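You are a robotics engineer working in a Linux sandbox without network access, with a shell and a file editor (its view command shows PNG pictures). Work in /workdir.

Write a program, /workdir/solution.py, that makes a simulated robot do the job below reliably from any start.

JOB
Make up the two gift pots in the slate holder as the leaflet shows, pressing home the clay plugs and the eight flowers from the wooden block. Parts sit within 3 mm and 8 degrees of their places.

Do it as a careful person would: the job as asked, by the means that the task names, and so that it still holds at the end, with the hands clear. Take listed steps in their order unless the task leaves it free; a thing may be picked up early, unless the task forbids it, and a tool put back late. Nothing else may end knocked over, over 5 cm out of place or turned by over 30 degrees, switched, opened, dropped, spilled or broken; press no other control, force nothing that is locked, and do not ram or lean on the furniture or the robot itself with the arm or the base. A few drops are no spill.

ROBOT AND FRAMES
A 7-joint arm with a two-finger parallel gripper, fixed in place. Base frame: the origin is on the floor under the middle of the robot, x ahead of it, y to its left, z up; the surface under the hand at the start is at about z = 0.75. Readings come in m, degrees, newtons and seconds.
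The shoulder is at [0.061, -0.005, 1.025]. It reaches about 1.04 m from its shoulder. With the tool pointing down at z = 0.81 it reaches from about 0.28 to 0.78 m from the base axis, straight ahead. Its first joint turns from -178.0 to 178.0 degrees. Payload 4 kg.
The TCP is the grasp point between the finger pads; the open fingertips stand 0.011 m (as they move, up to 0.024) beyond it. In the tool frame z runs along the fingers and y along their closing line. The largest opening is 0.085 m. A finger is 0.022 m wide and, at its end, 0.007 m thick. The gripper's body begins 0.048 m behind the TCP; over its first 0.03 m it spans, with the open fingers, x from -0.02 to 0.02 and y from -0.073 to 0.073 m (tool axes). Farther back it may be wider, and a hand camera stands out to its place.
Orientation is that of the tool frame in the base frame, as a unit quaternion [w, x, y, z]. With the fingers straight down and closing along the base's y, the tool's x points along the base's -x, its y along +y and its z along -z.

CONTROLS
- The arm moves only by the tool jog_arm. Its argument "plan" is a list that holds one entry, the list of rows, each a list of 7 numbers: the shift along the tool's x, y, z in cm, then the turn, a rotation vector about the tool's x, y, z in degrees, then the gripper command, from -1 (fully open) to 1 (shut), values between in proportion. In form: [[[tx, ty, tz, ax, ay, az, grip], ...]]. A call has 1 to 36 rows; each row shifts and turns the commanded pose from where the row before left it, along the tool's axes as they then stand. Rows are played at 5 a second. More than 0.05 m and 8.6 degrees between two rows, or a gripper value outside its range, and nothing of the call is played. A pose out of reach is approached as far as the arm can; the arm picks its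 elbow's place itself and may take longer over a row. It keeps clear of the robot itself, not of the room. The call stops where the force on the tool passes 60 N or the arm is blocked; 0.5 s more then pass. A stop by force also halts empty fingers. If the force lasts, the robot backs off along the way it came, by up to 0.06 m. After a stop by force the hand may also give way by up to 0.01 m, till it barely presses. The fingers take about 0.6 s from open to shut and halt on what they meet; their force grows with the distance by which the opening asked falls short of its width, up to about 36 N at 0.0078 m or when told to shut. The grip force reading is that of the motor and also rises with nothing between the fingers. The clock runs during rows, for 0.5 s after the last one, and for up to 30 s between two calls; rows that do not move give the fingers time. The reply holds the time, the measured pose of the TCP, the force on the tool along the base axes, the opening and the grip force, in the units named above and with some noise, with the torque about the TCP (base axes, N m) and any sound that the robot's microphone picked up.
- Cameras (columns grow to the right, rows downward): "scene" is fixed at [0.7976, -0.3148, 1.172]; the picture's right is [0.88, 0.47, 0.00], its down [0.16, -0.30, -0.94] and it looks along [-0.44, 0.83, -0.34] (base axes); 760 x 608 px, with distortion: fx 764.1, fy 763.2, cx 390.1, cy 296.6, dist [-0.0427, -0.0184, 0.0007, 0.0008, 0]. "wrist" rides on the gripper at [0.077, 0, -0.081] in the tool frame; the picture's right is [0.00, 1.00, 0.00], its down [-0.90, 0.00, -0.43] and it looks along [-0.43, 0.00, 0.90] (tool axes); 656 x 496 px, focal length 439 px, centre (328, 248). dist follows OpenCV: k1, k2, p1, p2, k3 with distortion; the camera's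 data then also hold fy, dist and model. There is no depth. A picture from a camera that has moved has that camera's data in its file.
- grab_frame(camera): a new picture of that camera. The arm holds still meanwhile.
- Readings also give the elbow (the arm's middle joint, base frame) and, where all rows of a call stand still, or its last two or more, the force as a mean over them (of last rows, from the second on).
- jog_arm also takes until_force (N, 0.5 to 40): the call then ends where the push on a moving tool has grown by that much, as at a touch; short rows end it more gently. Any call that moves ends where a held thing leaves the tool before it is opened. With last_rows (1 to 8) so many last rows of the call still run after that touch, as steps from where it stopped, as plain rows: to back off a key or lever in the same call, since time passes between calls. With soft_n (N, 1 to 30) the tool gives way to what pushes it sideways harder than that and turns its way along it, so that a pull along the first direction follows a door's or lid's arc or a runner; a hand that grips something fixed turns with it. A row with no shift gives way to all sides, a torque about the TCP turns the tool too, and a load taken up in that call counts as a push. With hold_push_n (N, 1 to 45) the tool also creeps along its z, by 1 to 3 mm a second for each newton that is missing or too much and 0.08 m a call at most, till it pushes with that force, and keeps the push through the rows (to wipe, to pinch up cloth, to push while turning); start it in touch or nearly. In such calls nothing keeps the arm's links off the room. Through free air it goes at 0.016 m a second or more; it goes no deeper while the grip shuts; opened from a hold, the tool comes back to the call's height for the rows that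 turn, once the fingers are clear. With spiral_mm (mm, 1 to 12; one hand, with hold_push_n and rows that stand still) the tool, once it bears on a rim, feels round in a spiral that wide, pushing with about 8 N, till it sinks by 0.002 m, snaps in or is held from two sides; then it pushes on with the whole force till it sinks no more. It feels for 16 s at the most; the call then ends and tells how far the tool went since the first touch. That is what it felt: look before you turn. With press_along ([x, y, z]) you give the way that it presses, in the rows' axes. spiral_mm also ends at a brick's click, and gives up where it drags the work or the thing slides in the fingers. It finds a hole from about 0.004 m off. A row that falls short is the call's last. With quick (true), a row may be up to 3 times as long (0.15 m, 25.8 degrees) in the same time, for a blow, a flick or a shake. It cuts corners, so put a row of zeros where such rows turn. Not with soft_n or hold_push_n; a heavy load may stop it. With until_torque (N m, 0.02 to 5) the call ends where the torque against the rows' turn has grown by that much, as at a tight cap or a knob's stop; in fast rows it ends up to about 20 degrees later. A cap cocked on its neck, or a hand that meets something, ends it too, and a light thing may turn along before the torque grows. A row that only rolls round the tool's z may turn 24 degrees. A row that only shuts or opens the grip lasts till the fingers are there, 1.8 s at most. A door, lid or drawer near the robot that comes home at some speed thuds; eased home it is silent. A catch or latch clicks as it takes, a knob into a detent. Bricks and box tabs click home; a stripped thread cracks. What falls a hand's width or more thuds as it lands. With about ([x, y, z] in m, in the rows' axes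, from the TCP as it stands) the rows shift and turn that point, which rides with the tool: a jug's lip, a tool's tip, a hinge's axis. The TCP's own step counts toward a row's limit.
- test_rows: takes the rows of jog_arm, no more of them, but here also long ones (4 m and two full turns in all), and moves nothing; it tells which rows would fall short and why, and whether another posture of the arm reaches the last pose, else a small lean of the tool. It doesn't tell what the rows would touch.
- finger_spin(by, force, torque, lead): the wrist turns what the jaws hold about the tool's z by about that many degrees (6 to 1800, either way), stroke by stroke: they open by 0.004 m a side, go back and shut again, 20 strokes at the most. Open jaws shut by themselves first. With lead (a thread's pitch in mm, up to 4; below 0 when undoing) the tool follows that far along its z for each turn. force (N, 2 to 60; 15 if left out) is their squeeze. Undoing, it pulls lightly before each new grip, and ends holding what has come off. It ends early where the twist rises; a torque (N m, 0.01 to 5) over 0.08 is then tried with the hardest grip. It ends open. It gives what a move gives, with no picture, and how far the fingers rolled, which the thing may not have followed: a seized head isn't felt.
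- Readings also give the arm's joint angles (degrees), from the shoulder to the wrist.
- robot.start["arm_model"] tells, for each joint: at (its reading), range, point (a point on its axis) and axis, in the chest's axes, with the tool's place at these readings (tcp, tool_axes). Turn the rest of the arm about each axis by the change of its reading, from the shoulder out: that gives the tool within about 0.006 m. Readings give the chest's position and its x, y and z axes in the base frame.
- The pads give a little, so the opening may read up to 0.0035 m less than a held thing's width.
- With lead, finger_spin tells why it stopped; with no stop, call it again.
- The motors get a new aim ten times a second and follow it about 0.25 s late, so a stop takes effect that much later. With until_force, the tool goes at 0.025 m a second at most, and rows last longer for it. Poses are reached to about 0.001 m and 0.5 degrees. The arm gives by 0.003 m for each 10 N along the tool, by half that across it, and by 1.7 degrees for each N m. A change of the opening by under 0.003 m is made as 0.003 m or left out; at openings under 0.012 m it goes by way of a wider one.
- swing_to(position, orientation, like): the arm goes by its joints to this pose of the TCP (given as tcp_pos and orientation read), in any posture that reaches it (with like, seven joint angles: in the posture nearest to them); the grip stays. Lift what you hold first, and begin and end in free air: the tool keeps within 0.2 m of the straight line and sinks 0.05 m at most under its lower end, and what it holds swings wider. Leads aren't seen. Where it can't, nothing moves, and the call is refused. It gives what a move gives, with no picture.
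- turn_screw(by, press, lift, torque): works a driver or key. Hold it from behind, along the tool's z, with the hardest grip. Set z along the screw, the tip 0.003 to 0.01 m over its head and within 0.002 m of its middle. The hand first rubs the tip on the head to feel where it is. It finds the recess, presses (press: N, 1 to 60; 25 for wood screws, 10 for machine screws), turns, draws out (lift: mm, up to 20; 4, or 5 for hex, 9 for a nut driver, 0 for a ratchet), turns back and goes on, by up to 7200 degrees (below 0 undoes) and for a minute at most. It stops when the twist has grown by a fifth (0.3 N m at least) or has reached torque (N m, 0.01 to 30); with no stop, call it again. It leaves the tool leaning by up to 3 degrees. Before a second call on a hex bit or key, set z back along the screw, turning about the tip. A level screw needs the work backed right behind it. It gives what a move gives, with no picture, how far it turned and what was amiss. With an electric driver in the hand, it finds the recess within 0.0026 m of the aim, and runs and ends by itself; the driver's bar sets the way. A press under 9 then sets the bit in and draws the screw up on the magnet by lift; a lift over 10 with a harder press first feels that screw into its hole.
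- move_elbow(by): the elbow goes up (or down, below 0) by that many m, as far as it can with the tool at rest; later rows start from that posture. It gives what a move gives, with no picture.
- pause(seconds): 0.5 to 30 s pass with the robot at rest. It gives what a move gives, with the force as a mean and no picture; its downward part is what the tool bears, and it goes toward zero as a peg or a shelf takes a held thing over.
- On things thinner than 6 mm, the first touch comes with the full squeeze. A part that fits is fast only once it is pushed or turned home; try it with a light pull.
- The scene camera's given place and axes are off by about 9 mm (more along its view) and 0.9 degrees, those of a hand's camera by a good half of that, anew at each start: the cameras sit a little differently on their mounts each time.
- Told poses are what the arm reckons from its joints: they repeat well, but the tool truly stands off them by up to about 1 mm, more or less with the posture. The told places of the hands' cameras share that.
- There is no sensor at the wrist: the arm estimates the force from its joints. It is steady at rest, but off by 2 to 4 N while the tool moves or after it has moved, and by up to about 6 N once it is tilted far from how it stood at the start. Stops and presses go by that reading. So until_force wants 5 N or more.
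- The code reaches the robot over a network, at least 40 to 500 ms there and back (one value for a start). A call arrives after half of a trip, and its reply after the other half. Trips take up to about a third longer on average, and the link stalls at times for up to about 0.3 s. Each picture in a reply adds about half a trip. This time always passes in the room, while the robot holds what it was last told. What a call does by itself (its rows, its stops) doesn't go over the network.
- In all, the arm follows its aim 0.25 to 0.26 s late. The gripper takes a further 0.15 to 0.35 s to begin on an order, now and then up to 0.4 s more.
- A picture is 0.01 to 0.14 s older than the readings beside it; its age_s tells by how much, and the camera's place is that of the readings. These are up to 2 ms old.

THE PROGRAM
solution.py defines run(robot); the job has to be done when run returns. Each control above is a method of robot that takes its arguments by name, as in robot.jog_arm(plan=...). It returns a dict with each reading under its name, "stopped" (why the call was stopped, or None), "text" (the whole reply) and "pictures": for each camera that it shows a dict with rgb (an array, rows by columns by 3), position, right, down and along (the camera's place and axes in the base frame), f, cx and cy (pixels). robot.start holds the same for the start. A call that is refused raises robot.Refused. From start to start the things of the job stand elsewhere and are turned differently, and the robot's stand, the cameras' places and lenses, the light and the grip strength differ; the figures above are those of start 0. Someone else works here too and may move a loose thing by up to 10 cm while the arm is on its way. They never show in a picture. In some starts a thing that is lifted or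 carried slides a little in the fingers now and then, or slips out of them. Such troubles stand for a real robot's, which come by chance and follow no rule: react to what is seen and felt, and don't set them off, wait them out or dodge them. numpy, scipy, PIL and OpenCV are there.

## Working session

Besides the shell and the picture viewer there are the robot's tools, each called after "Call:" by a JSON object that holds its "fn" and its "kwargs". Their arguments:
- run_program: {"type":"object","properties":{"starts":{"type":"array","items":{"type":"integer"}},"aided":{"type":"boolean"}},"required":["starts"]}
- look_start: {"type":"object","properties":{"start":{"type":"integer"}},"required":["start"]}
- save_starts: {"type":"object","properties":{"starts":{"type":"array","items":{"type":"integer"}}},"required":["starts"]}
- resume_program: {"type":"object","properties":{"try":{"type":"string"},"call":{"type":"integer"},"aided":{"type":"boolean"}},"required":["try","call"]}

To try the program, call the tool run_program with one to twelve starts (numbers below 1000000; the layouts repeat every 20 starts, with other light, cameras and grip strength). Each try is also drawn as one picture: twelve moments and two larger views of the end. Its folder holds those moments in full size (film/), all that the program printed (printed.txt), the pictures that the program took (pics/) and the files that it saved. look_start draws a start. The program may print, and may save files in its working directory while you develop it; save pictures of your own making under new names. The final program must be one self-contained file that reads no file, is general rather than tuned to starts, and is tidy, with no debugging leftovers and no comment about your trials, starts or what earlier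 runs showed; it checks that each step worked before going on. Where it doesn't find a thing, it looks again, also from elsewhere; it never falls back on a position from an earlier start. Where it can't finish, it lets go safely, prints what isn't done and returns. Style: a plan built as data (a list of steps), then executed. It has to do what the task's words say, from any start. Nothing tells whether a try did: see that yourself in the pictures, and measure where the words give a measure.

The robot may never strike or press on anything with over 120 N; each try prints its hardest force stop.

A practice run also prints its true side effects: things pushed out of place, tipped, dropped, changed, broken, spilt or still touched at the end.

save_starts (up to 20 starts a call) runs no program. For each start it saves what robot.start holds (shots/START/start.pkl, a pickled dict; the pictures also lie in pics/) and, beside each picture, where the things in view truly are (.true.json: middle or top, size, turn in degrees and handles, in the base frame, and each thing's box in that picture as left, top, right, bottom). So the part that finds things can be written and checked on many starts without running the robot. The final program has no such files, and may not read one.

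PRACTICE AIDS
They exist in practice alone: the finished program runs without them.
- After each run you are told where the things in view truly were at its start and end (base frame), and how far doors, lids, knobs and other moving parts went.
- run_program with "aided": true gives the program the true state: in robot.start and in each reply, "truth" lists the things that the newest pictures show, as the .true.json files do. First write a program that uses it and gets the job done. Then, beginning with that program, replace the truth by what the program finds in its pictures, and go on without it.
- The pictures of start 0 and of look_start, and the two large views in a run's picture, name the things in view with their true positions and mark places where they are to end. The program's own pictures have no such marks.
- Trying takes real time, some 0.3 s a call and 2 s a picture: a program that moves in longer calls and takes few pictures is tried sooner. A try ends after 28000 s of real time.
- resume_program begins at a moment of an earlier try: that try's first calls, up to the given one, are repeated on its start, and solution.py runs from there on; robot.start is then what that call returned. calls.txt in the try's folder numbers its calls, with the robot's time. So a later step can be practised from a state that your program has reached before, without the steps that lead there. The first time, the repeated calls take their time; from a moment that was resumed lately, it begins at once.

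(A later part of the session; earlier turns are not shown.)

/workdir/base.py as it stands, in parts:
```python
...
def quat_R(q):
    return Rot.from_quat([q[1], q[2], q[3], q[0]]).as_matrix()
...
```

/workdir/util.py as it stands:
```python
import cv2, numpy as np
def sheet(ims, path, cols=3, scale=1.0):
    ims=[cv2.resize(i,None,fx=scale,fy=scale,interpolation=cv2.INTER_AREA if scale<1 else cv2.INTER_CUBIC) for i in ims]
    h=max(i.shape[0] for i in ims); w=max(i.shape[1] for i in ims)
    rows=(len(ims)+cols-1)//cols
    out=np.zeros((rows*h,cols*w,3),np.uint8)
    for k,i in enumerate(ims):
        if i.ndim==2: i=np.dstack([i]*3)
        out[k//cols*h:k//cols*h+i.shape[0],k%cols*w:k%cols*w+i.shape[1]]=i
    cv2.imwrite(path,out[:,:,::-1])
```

View /workdir/v/a.png

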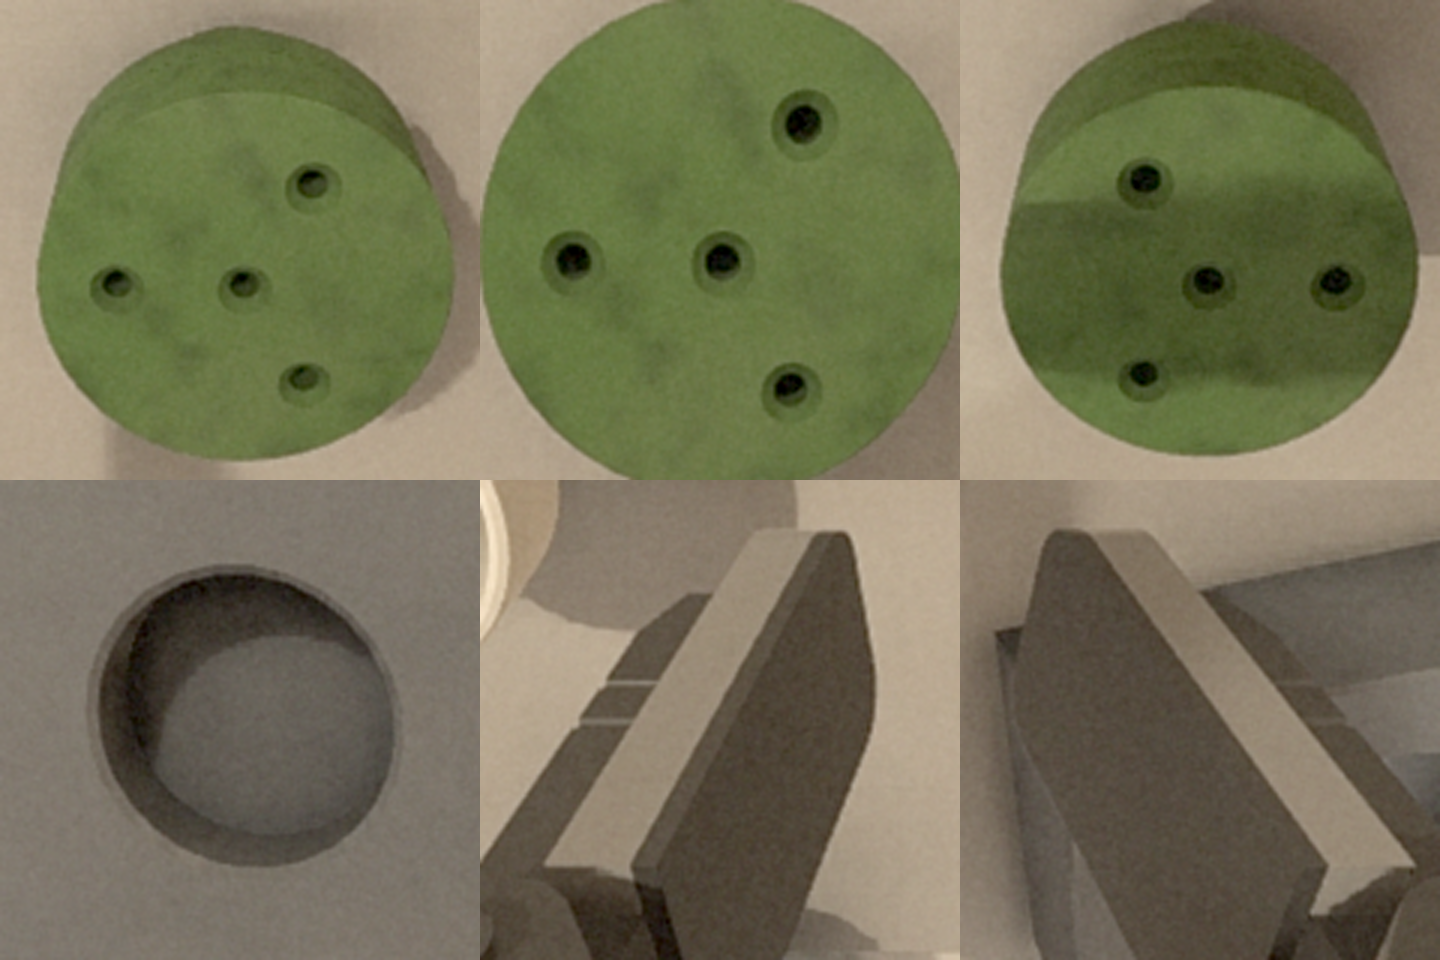

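```bash
cd /workdir; cat > ba1.py <<'EOF'
import pickle, numpy as np, cv2
from base import *
from scipy.optimize import least_squares
from scipy.ndimage import map_coordinates, gaussian_filter
L=pickle.load(open('runs/004_start13/log.pkl','rb'))[:10]
def cam(p): return np.array(p['position']), np.column_stack([p['right'],p['down'],p['along']])
print(L[0][2]['position'],L[0][2]['right'])
Rn=np.array([[0,1,0],[-0.9019,0,-0.4319],[-0.4319,0,0.9019]]).T
def pose(l,x,mode):
    if mode==0: C,R=cam(l[2])
    else:
        Rt=quat_R(l[1]['orientation']); C=np.array(l[1]['tcp_pos'])+Rt@[0.0768,0,-0.0813]; R=Rt@Rn
    return C+R@x[:3], R@Rot.from_rotvec(x[3:6]).as_matrix()
def proj(C,R,P):
    q=(P-C)@R; return q[:,:2]/q[:,2:]*438.8+[327.5,247.5]
th=np.linspace(0,2*np.pi,48,endpoint=False)
def model(x):
    c=x[6:9]; yaw=x[9]; Rr,rr,rh=x[10:13]
    P=[c+Rr*np.c_[np.cos(th),np.sin(th),0*th]]
    for k in range(4):
        h=c+(rr*np.array([np.cos(yaw+k*2*np.pi/3),np.sin(yaw+k*2*np.pi/3),0]) if k<3 else 0)
        P.append(h+rh*np.c_[np.cos(th),np.sin(th),0*th])
    return P
# start from dark blobs
obs=[]
for l in L[:9]:
    im=l[2]['rgb'].astype(float); g=((im[...,1]>im[...,0]*1.1)&(im[...,1]>im[...,2]*1.5)).astype(np.uint8)
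    g=cv2.morphologyEx(g,cv2.MORPH_CLOSE,np.ones((15,15))); g=cv2.erode(g,np.ones((15,15)))
    lg=np.log(im[...,1]+5); d=gaussian_filter(lg,6)-gaussian_filter(lg,2); d[g==0]=0
    pts=[]
    for k in range(4):
        y,x=np.unravel_index(d.argmax(),d.shape); w=np.clip(d[y-5:y+6,x-5:x+6]-d[y,x]/2,0,9); yy,xx=np.mgrid[-5:6,-5:6]
        pts.append([x+(w*xx).sum()/w.sum(),y+(w*yy).sum()/w.sum()]); d[y-10:y+11,x-10:x+11]=0
    obs.append(np.array(pts))
for mode in (0,1):
    x=np.r_[np.zeros(6),0.477,0.253,0.816,np.pi/2,0.0245,0.015,0.0032]
    def res(x):
        out=[]
        H=np.array([p.mean(0) for p in model(x)[1:]])
        for l,o in zip(L,obs):
            u=proj(*pose(l,x,mode),H); um=u-u.mean(0)+o.mean(0)
            j=np.linalg.norm(um[:,None]-o[None],axis=2).argmin(1); out.append((u-o[j]).ravel())
        return np.r_[np.concatenate(out),x[:3]/0.005*.3,x[3:6]/0.008*.3]
    x=least_squares(res,x,x_scale=0.001).x
    print(mode,np.round(x[:3]*1000,2),np.round(np.degrees(x[3:6]),2),np.round(x[6:],4)); print(np.round(res(x)[:-6].reshape(-1,4,2).mean(1),1).tolist())
EOF
python3 ba1.py
```

```text
[0.5532 0.2516 0.9516] [-0.0045 -1.     -0.007 ]
0 [-5.52  4.77 -0.03] [-0.19 -0.15 -0.03] [ 0.4766  0.2525  0.8157  1.5671  0.0245  0.015  -4.2532]
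[[0.5, -0.0], [-0.5, -0.3], [0.9, -0.0], [-1.0, 0.7], [0.4, -0.4], [-0.5, -0.0], [0.1, 0.1], [-0.2, -0.0], [0.4, -0.0]]
1 [-4.59  3.27  1.31] [-0.57 -0.52  0.4 ] [ 0.4771  0.2527  0.8147  1.5585  0.0245  0.015  -4.0088]
[[0.9, 1.4], [-0.3, 0.2], [1.0, -0.4], [-1.0, -0.6], [1.0, 0.0], [-1.5, -0.8], [-0.0, 0.2], [0.2, -0.0], [-0.2, -0.0]]
```

```bash
cd /workdir; cat > fit0.py <<'EOF'
import pickle, numpy as np, cv2
from base import *
from util import sheet
from scipy.optimize import least_squares
Rn=np.array([[0,1,0],[-0.9019,0,-0.4319],[-0.4319,0,0.9019]]).T
Pn=np.array([0.0768,0,-0.0813])
class V:
    def __init__(s,p):
        s.rgb=p['rgb']; s.C0=np.array(p['position']); s.R0=np.column_stack([p['right'],p['down'],p['along']])
        s.img=cv2.GaussianBlur(np.sqrt(p['rgb'].astype(np.float32)),(0,0),0.7)
    def pose(s,m): return s.C0+s.R0@m[:3], s.R0@Rot.from_rotvec(m[3:6]).as_matrix()
def proj(C,R,P):
    q=(P-C)@R; return q[:,:2]/q[:,2:]*438.8+[327.5,247.5]
def search(v,uv,n,reach):
    s=np.arange(-reach-.5,reach+.51,0.5); t=np.c_[-n[:,1],n[:,0]]
    prof=0
    for o in (-1.5,0,1.5):
        q=(uv[:,None]+o*t[:,None]+s[None,:,None]*n[:,None]).astype(np.float32)
        prof=prof+cv2.remap(v.img,q[...,0],q[...,1],cv2.INTER_LINEAR)/3
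    g=np.linalg.norm(prof[:,2:]-prof[:,:-2],axis=2); s=s[1:-1]
    pk=(g[:,1:-1]>=g[:,2:])&(g[:,1:-1]>=g[:,:-2])
    sc=np.where(pk,np.minimum(g[:,1:-1],1.0)*np.exp(-(s[1:-1]/reach)**2),0); j=sc.argmax(1)+1; i=np.arange(len(j))
    a,b,c=g[i,j-1],g[i,j],g[i,j+1]
    d=s[j]+0.25*(a-c)/np.minimum(a-2*b+c,-1e-6)
    ok=(sc.max(1)>0.12)&(uv[:,0]>4)&(uv[:,0]<651)&(uv[:,1]>4)&(uv[:,1]<491)
    return uv+d[:,None]*n, ok
def circle(c,r,n=60):
    th=np.linspace(0,2*np.pi,n,endpoint=False)
    return np.array(c)+r*np.c_[np.cos(th),np.sin(th),0*th], np.c_[-np.sin(th),np.cos(th),0*th]
def line(a,b,n=10):
    a,b=np.array(a,float),np.array(b,float); s=(np.arange(n)+.5)/n
    return a+s[:,None]*(b-a), np.tile((b-a)/np.linalg.norm(b-a),(n,1))
def cat(l): return np.vstack([x[0] for x in l]),np.vstack([x[1] for x in l])
def lathe(prof,c,eye,vis=None):
    e=eye-c; parts=[circle([0,0,z],r) for r,z in prof]
    for (r0,z0),(r1,z1) in zip(prof,prof[1:]):
        if z1>z0:
            k=(r1-r0)/(z1-z0); cs=np.clip((r0+k*(e[2]-z0))/np.hypot(*e[:2]),-1,1)
            for sg in (1,-1):
                a=np.arctan2(e[1],e[0])+sg*np.arccos(cs)
                parts.append(line([r0*np.cos(a),r0*np.sin(a),z0],[r1*np.cos(a),r1*np.sin(a),z1],8))
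    P,T=cat(parts)
    if vis is None:
        d=e-P; d/=np.linalg.norm(d,axis=1)[:,None]
        Q=P[:,None]+d[:,None]*np.arange(0.001,0.09,0.001)[None,:,None]
        poly=np.array([(-.01,prof[0][1])]+list(prof)+[(-.01,prof[-1][1])])
        M=np.zeros((1000,1000),np.uint8); cv2.fillPoly(M,[np.round((poly+.02)*1e4).astype(np.int32)],1); M=cv2.erode(M,np.ones((5,5)))
        ri=np.clip((np.hypot(Q[...,0],Q[...,1])+.02)*1e4,0,999).astype(int); zi=np.clip((Q[...,2]+.02)*1e4,0,999).astype(int)
        vis=~M[zi,ri].any(1)
    return P[vis]+c,T[vis],vis
def fit(items,x,reaches,prior=None):
    """items: (view, fn(x,state)->(C,R,P,T,state))"""
    for reach in reaches:
        obs=[]
        for v,fn in items:
            C,R,P,T,st=fn(x,None); uv=proj(C,R,P); t=proj(C,R,P+T*1e-4)-uv; t/=np.linalg.norm(t,axis=1)[:,None]; n=np.c_[t[:,1],-t[:,0]]
            q,ok=search(v,uv,n,reach); obs.append((st,q,n,ok))
        x0=x.copy()
        def res(x):
            out=[]
            for (v,fn),(st,q,n,ok) in zip(items,obs):
                C,R,P,T,_=fn(x,st); out.append(((proj(C,R,P)-q)*n).sum(1)[ok])
            return np.concatenate(out+[(x-x0)*100]+([prior(x)] if prior else []))
        r=least_squares(res,x,x_scale=0.001,loss='cauchy',f_scale=max(0.4,reach/5),max_nfev=15); x=r.x
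    print('median res',np.median(np.abs(r.fun)),len(r.fun))
    return x
def draw(items,x,path,cols=3,size=200,scale=2.5):
    ims=[]
    for v,fn in items:
        C,R,P,T,st=fn(x,None); uv=proj(C,R,P); c=np.clip(uv.mean(0),size/2,[656-size/2,496-size/2]).astype(int)-size//2
        im=cv2.resize((255*(v.rgb[c[1]:c[1]+size,c[0]:c[0]+size]/255.)**.6).astype(np.uint8),None,fx=scale,fy=scale,interpolation=cv2.INTER_CUBIC)
        for u in (uv-c+.5)*scale-.5: cv2.circle(im,tuple(np.round(u).astype(int)),1,(255,0,0),-1)
        ims.append(im)
    sheet(ims,path,cols)
if __name__=='__main__':
    L=[V(l[2]) for l in pickle.load(open('runs/004_start13/log.pkl','rb'))]
    def plug(v):
        def fn(x,st):
            C,R=v.pose(x[:6]); c=x[6:9]; rf,rm,zm,rt,h,yaw,rr,rh=x[9:17]
            P,T,st=lathe([(rf,0),(rm,zm),(rt,h)],c,C,st)
            hs=[circle(c+[rr*np.cos(yaw+k*2*np.pi/3)*(k<3),rr*np.sin(yaw+k*2*np.pi/3)*(k<3),h],rh,16) for k in range(4)]
            return C,R,*cat([(P,T)]+hs),st
        return v,fn
    def holder(v):
        def fn(x,st):
            C,R=v.pose(x[:6]); cx,cy,cz,yaw,l,w,s,r=x[17:25]; l/=2;w/=2
            P,T=cat([line([-l,-w,0],[l,-w,0],30),line([-l,w,0],[l,w,0],30),line([-l,-w,0],[-l,w,0],15),line([l,-w,0],[l,w,0],15),circle([s,0,0],r),circle([-s,0,0],r)])
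            Q=Rot.from_euler('z',yaw).as_matrix()
            return C,R,P@Q.T+[cx,cy,cz],T@Q.T,0
        return v,fn
    x=np.r_[-.0055,.0048,0,np.radians([-.19,-.15,-.03]),.4766,.2525,.759,.0135,.0245,.04,.0245,.057,1.567,.015,.0032, .382,.053,.789,np.radians(-75),.21,.084,.05,.024]
    items=[plug(v) for v in L[:10]]+[holder(v) for v in L[12:15]]
    x=fit(items,x,[8,5,3,2,2])
    print(np.round(x[:3]*1000,2),np.round(np.degrees(x[3:6]),2),np.round(x[6:]*1000,2))
    np.save('m13.npy',x[:6])
    draw([items[i] for i in (0,8,9)],x,'v/a.png')
    m=x[:6]
    def pot(v):
        def fn(x,st):
            C,R=v.pose(m); c=np.r_[x[:2],.759]; rf,rm,zm,rc,rt,h,ri=x[2:9]
            P,T,st=lathe([(rf,0),(rm,zm),(rc,zm),(rt,h),(ri,h)],c,C,st)
            return C,R,P,T,st
        return v,fn
    x=np.r_[.52,.377,.019,.028,.04,.031,.032,.054,.028]
    items=[pot(L[i]) for i in (10,11)]
    x=fit(items,x,[8,5,3,2,2]); print(np.round(x*1000,2))
    x=np.r_[.32,.383,x[2:]]
    it2=[pot(L[i]) for i in (11,10,9)]
    x=fit(it2,x,[8,5,3,2,2]); print(np.round(x*1000,2))
    draw(it2,x,'v/b.png')
EOF
python3 fit0.py; python3 -c "
import cv2,numpy as np
cv2.imwrite('v/a.png',np.vstack([cv2.imread('v/a.png'),cv2.imread('v/b.png')]))"
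```

```text
median res 0.24821582708122164 2317
[-5.56  3.92  1.34] [-0.31 -0.12  0.  ] [  476.17   252.2    759.7     14.93    24.36    33.14    24.38    56.16
  1575.65    15.89     2.4    380.63    52.85   786.93 -1307.89   210.92
    84.31    52.05    24.13]Traceback (most recent call last):
  File "/workdir/fit0.py", line 106, in <module>
    x=fit(items,x,[8,5,3,2,2]); print(np.round(x*1000,2))
  File "/workdir/fit0.py", line 64, in fit
    r=least_squares(res,x,x_scale=0.001,loss='cauchy',f_scale=max(0.4,reach/5),max_nfev=15); x=r.x
    return func(*args, **kwargs)
    result = trf(vector_fun.fun, vector_fun.jac, x0, f0, J0, lb, ub, ftol, xtol,
                 gtol, max_nfev, x_scale, loss_function, tr_solver,
                 tr_options.copy(), verbose, callback=callback_wrapped)
    return trf_no_bounds(
        fun, jac, x0, f0, J0, ftol, xtol, gtol, max_nfev, x_scale,
        loss_function, tr_solver, tr_options, verbose, callback=callback)
    f_new = fun(x_new)
    self._update_fun()
    ~~~~~~~~~~~~~~~~^^
    self.f = self.fun_wrapped(xp_copy(self.x))
             ~~~~~~~~~~~~~~~~^^^^^^^^^^^^^^^^^
    return np.atleast_1d(self.fun(x))
                         ~~~~~~~~^^^
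    return self.f(x, *self.args, **self.kwargs)
           ~~~~~~^^^^^^^^^^^^^^^^^^^^^^^^^^^^^^
  File "/workdir/fit0.py", line 62, in res
    C,R,P,T,_=fn(x,st); out.append(((proj(C,R,P)-q)*n).sum(1)[ok])
              ~~^^^^^^
  File "/workdir/fit0.py", line 101, in fn
    P,T,st=lathe([(rf,0),(rm,zm),(rc,zm),(rt,h),(ri,h)],c,C,st)
           ~~~~~^^^^^^^^^^^^^^^^^^^^^^^^^^^^^^^^^^^^^^^^^^^^^^^
  File "/workdir/fit0.py", line 50, in lathe
    return P[vis]+c,T[vis],vis
           ~^^^^^
IndexError: boolean index did not match indexed array along axis 0; size of axis is 316 but size of corresponding boolean axis is 332
[ WARN:0@0.027] global loadsave.cpp:275 findDecoder imread_('v/b.png'): can't open/read file: check file path/integrity
Traceback (most recent call last):
  File "<string>", line 3, in <module>
    cv2.imwrite('v/a.png',np.vstack([cv2.imread('v/a.png'),cv2.imread('v/b.png')]))
                          ~~~~~~~~~^^^^^^^^^^^^^^^^^^^^^^^^^^^^^^^^^^^^^^^^^^^^^^^
ValueError: all the input arrays must have same number of dimensions, but the array at index 0 has 3 dimension(s) and the array at index 1 has 2 dimension(s)
```

View /workdir/v/a.png

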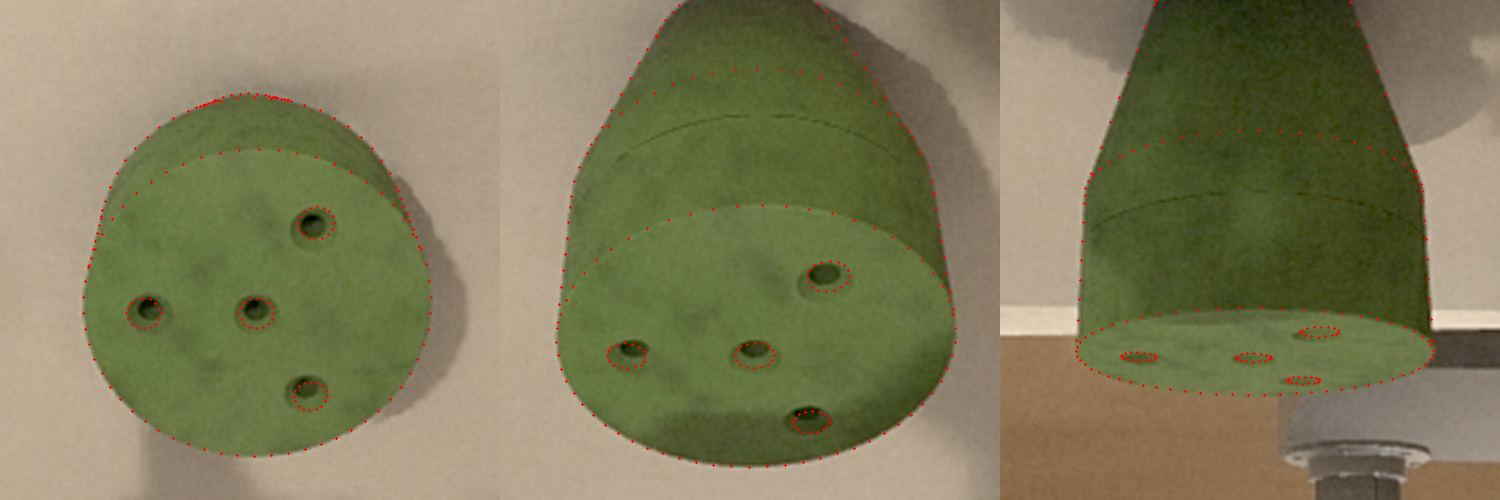

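```bash
cd /workdir; sed -i 's/if z1>z0:/if z1>z0+0.003:/' fit0.py; cat > fit1.py <<'EOF'
from fit0 import *
L=[V(l[2]) for l in pickle.load(open('runs/004_start13/log.pkl','rb'))]
def plug(v):
    def fn(x,st):
        C,R=v.pose(x[:6]); c=x[6:9]; rf,rm,zm,rt,h,yaw,rr,rh=x[9:17]; ri,di=x[25:27]
        P,T,st=lathe([(rf,0),(rm,zm),(rt,h)],c,C,st)
        hs=[circle(c+[rr*np.cos(yaw+k*2*np.pi/3)*(k<3),rr*np.sin(yaw+k*2*np.pi/3)*(k<3),h-d],r,16) for k in range(4) for r,d in ((rh,0),(ri,di))]
        return C,R,*cat([(P,T)]+hs),st
    return v,fn
def holder(v):
    def fn(x,st):
        C,R=v.pose(x[:6]); cx,cy,cz,yaw,l,w,s,r=x[17:25]; l/=2;w/=2
        P,T=cat([line([-l,-w,0],[l,-w,0],30),line([-l,w,0],[l,w,0],30),line([-l,-w,0],[-l,w,0],15),line([l,-w,0],[l,w,0],15),circle([s,0,0],r),circle([-s,0,0],r)])
        Q=Rot.from_euler('z',yaw).as_matrix()
        return C,R,P@Q.T+[cx,cy,cz],T@Q.T,0
    return v,fn
x=np.r_[-.0055,.0039,0.001,np.radians([-.31,-.12,-.0]),.4762,.2522,.759,.015,.0244,.0335,.0244,.057,1.567,.015,.0032, .3806,.0528,.787,-1.3079,.21,.084,.052,.024,.0018,.0014]
items=[plug(v) for v in L[:9]]+[holder(v) for v in L[12:15]]
x=fit(items,x,[3,2,2,1.5,1.5])
print(np.round(x[:3]*1000,2),np.round(np.degrees(x[3:6]),2),np.round(x[6:]*1000,2))
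np.save('m13.npy',x[:6]); m=x[:6]
draw([items[i] for i in (7,8,9)],x,'v/a.png')
def pot(v,o):
    def fn(x,st):
        C,R=v.pose(m); c=np.r_[x[o:o+2],.759]; rf,rm,zm,rc,rt,h,ri=x[2:9]
        P,T,st=lathe([(rf,0),(rm,zm),(rc,zm),(rt,h),(ri,h)],c,C,st)
        return C,R,P,T,st
    return v,fn
x=np.r_[.52,.377,.019,.028,.04,.031,.032,.054,.028,.32,.383,.457,.391]
items=[pot(L[i],0) for i in (10,11)]+[pot(L[i],9) for i in (11,10)]+[pot(L[i],11) for i in (6,5,9)]
x=fit(items,x,[8,5,3,2,2]); print(np.round(x*1000,2))
draw([items[i] for i in (0,1,2,4,5,6)],x,'v/b.png',size=330,scale=500/330)
cv2.imwrite('v/a.png',np.vstack([cv2.imread('v/a.png'),cv2.imread('v/b.png')]))
EOF
python3 fit1.py
```

```text
Traceback (most recent call last):
  File "/workdir/fit1.py", line 19, in <module>
    x=fit(items,x,[3,2,2,1.5,1.5])
  File "/workdir/fit0.py", line 64, in fit
    r=least_squares(res,x,x_scale=0.001,loss='cauchy',f_scale=max(0.4,reach/5),max_nfev=15); x=r.x
  File "/workdir/fit0.py", line 62, in res
    C,R,P,T,_=fn(x,st); out.append(((proj(C,R,P)-q)*n).sum(1)[ok])
              ~~^^^^^^
  File "/workdir/fit1.py", line 6, in fn
    P,T,st=lathe([(rf,0),(rm,zm),(rt,h)],c,C,st)
           ~~~~~^^^^^^^^^^^^^^^^^^^^^^^^^^^^^^^^
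  File "/workdir/fit0.py", line 50, in lathe
    return P[vis]+c,T[vis],vis
           ~^^^^^
IndexError: boolean index did not match indexed array along axis 0; size of axis is 196 but size of corresponding boolean axis is 212
```

View /workdir/v/a.png

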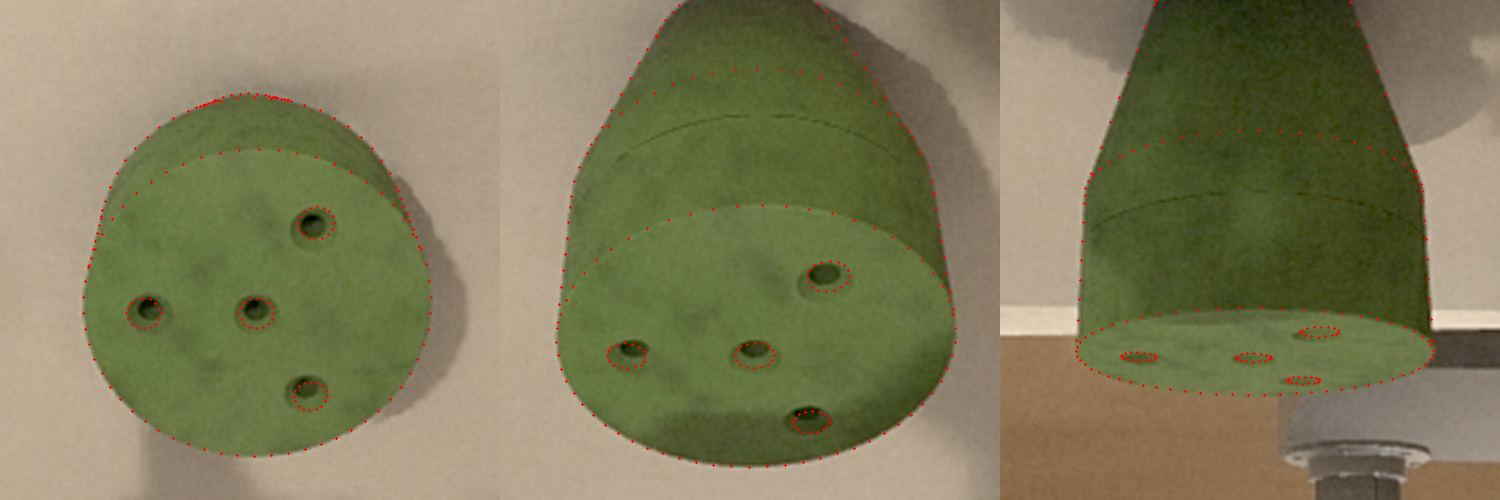

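```bash
cd /workdir; python3 - <<'EOF'
s=open('fit0.py').read()
s=s.replace("""        if z1>z0+0.003:
            k=(r1-r0)/(z1-z0);""","""        if z1!=z0:
            k=(r1-r0)/(z1-z0);""").replace("r=least_squares(res,x,x_scale=0.001,loss='cauchy',f_scale=max(0.4,reach/5),max_nfev=15); x=r.x","r=least_squares(lambda d:res(x0+d*1e-3),0*x,diff_step=None,loss='cauchy',f_scale=max(0.4,reach/5),max_nfev=15); x=x0+r.x*1e-3").replace("(x-x0)*100","(x-x0)*300")
open('fit0.py','w').write(s)
EOF
python3 fit1.py 2>&1 | tail -12
```

```text
median res 0.20225966218494335 2681
[-5.5   3.76  1.36] [-0.33 -0.15 -0.01] [ 4.76200e+02  2.52220e+02  7.60050e+02  1.50800e+01  2.43700e+01
  3.25800e+01  2.43900e+01  5.57100e+01  1.56511e+03  1.49800e+01
  3.20000e+00  3.80610e+02  5.28600e+01  7.86790e+02 -1.30792e+03
  2.10990e+02  8.45100e+01  5.20800e+01  2.41400e+01  1.66000e+00
  1.17000e+00]
median res 0.3084463362912645 994
[518.91 376.17  18.13  27.44  38.99  31.03  31.69  53.11  29.17 318.82
 382.16 455.98 390.49]
```

View /workdir/v/a.png

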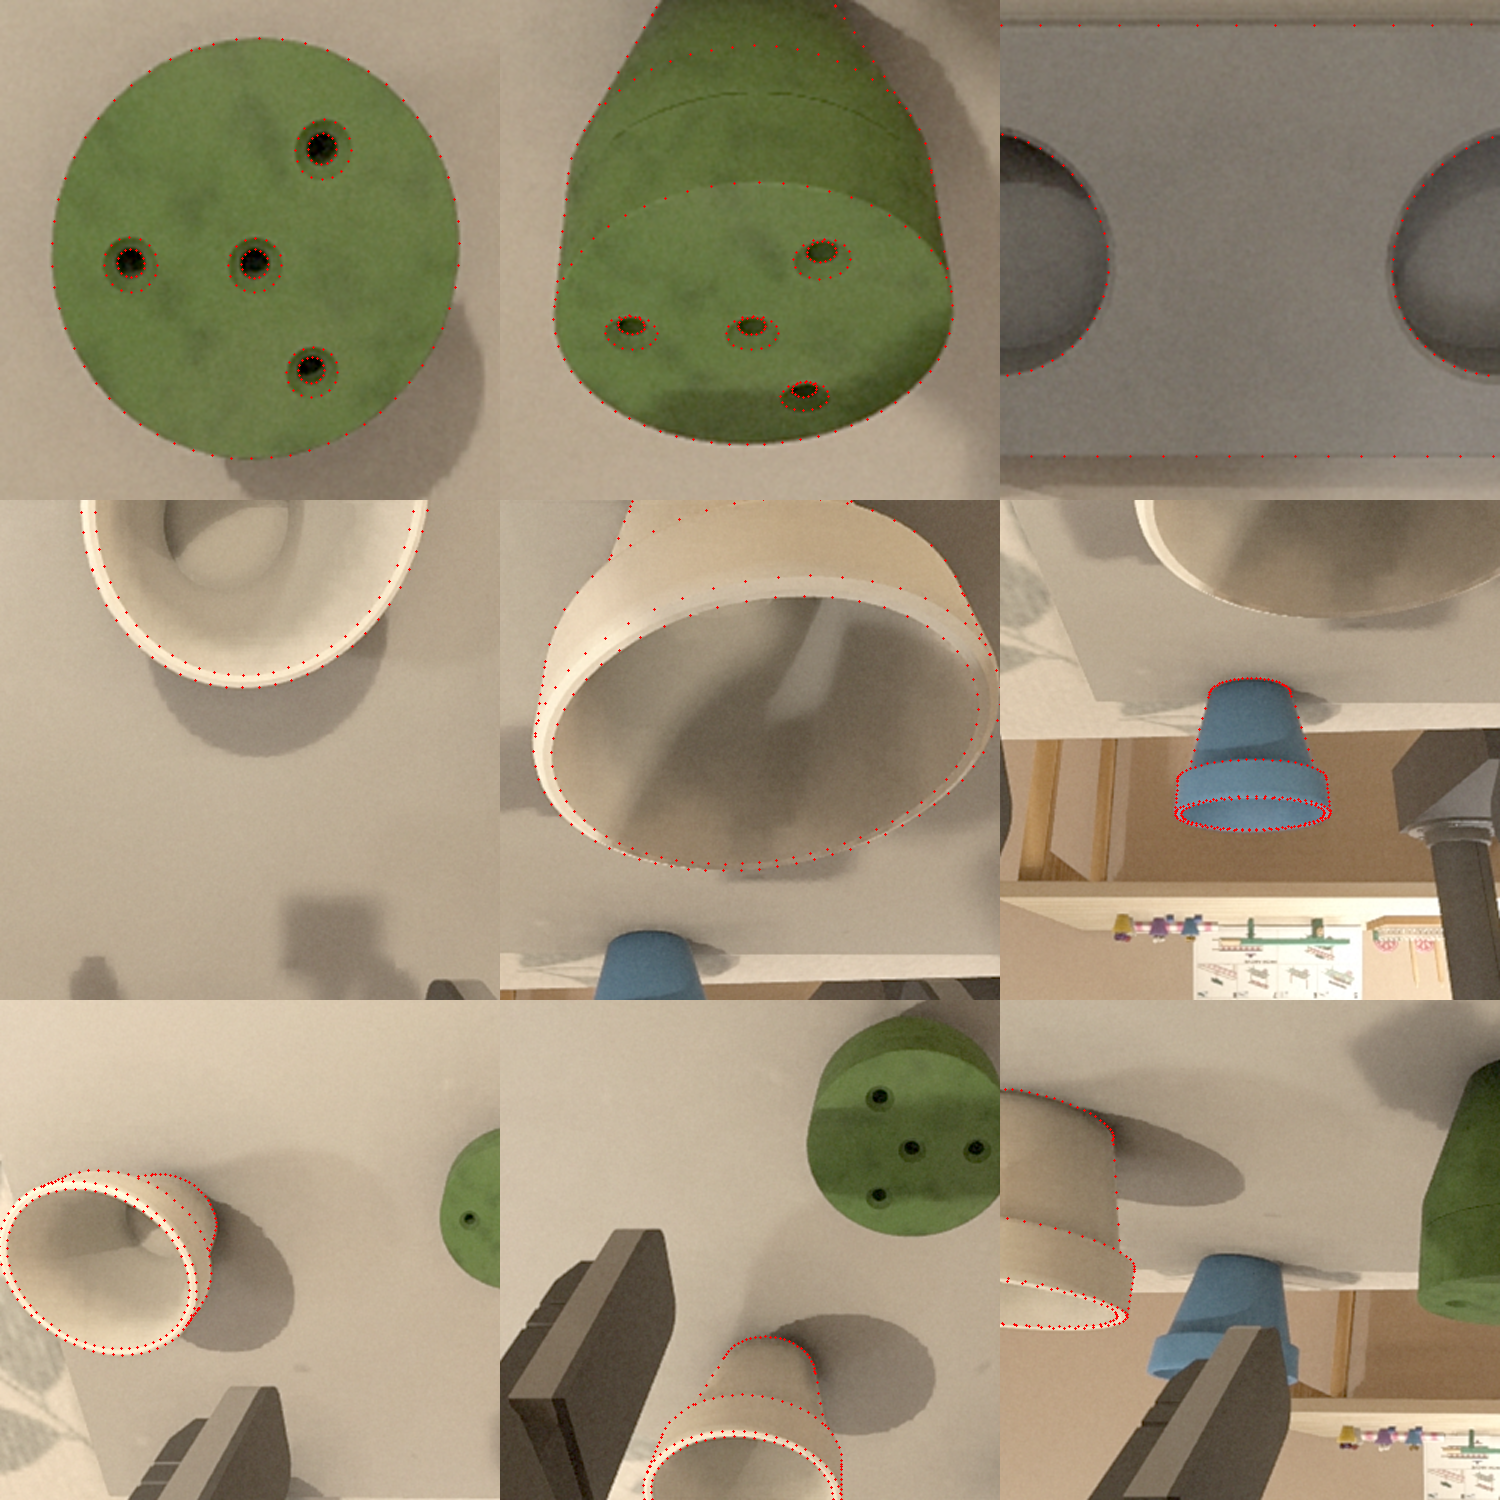

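```bash
cd /workdir; cat > fit2.py <<'EOF'
from fit0 import *
np.set_printoptions(suppress=True,linewidth=200)
L=[V(l[2]) for l in pickle.load(open('runs/004_start13/log.pkl','rb'))]
m=np.load('m13.npy')
def pads(g):
    ox,oy,zt,zb,hx,w,t1,t2,zr=g; out=[]
    for s in (1,-1):
        out+=[line([hx,s*(w+t2),zt-.004],[hx,s*(w+t2),zb+.001],24), line([hx,s*(w+t1),zt-.004],[hx,s*(w+t1),zb+.001],24),
              line([hx,s*(w+t1+.001),zb],[hx,s*(w+t2-.001),zb],8), line([hx-.003,s*w,zt],[-hx+.004,s*w,zt],16),
              line([-hx,s*w,zt-.005],[-hx,s*w,zb+.002],24), line([hx-.0003,s*(w+t1),zr],[hx-.0003,s*(w+t2-.001),zr],8)]
    P,T=cat(out); return P+[ox,oy,0],T
def fing(v):
    def fn(x,st):
        C=Pn+Rn@m[:3]; R=Rn@Rot.from_rotvec(m[3:]).as_matrix()
        return C,R,*pads(x),0
    return v,fn
x=np.r_[0,0,.011,-.0265,.011,.0425,.0013,.0075,.010]
items=[fing(v) for v in L[:9]]
x=fit(items,x,[8,5,3,2,2]); print(np.round(x*1000,2))
v,fn=items[7]; C,R,P,T,_=fn(x,0); uv=proj(C,R,P)
im=cv2.resize((255*(v.rgb[296:]/255.)**.6).astype(np.uint8),None,fx=2.4,fy=2.4,interpolation=cv2.INTER_CUBIC)
for u in (uv-[0,296]+.5)*2.4-.5: cv2.circle(im,tuple(np.round(u).astype(int)),1,(255,0,0),-1)
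sheet([im],'v/a.png',1)
EOF
python3 fit2.py 2>&1 | tail -12
```

```text
median res 0.10837064020122616 1840
[ -0.64   0.15  11.67 -26.23  11.13  42.9    1.34   6.47   8.23]
```

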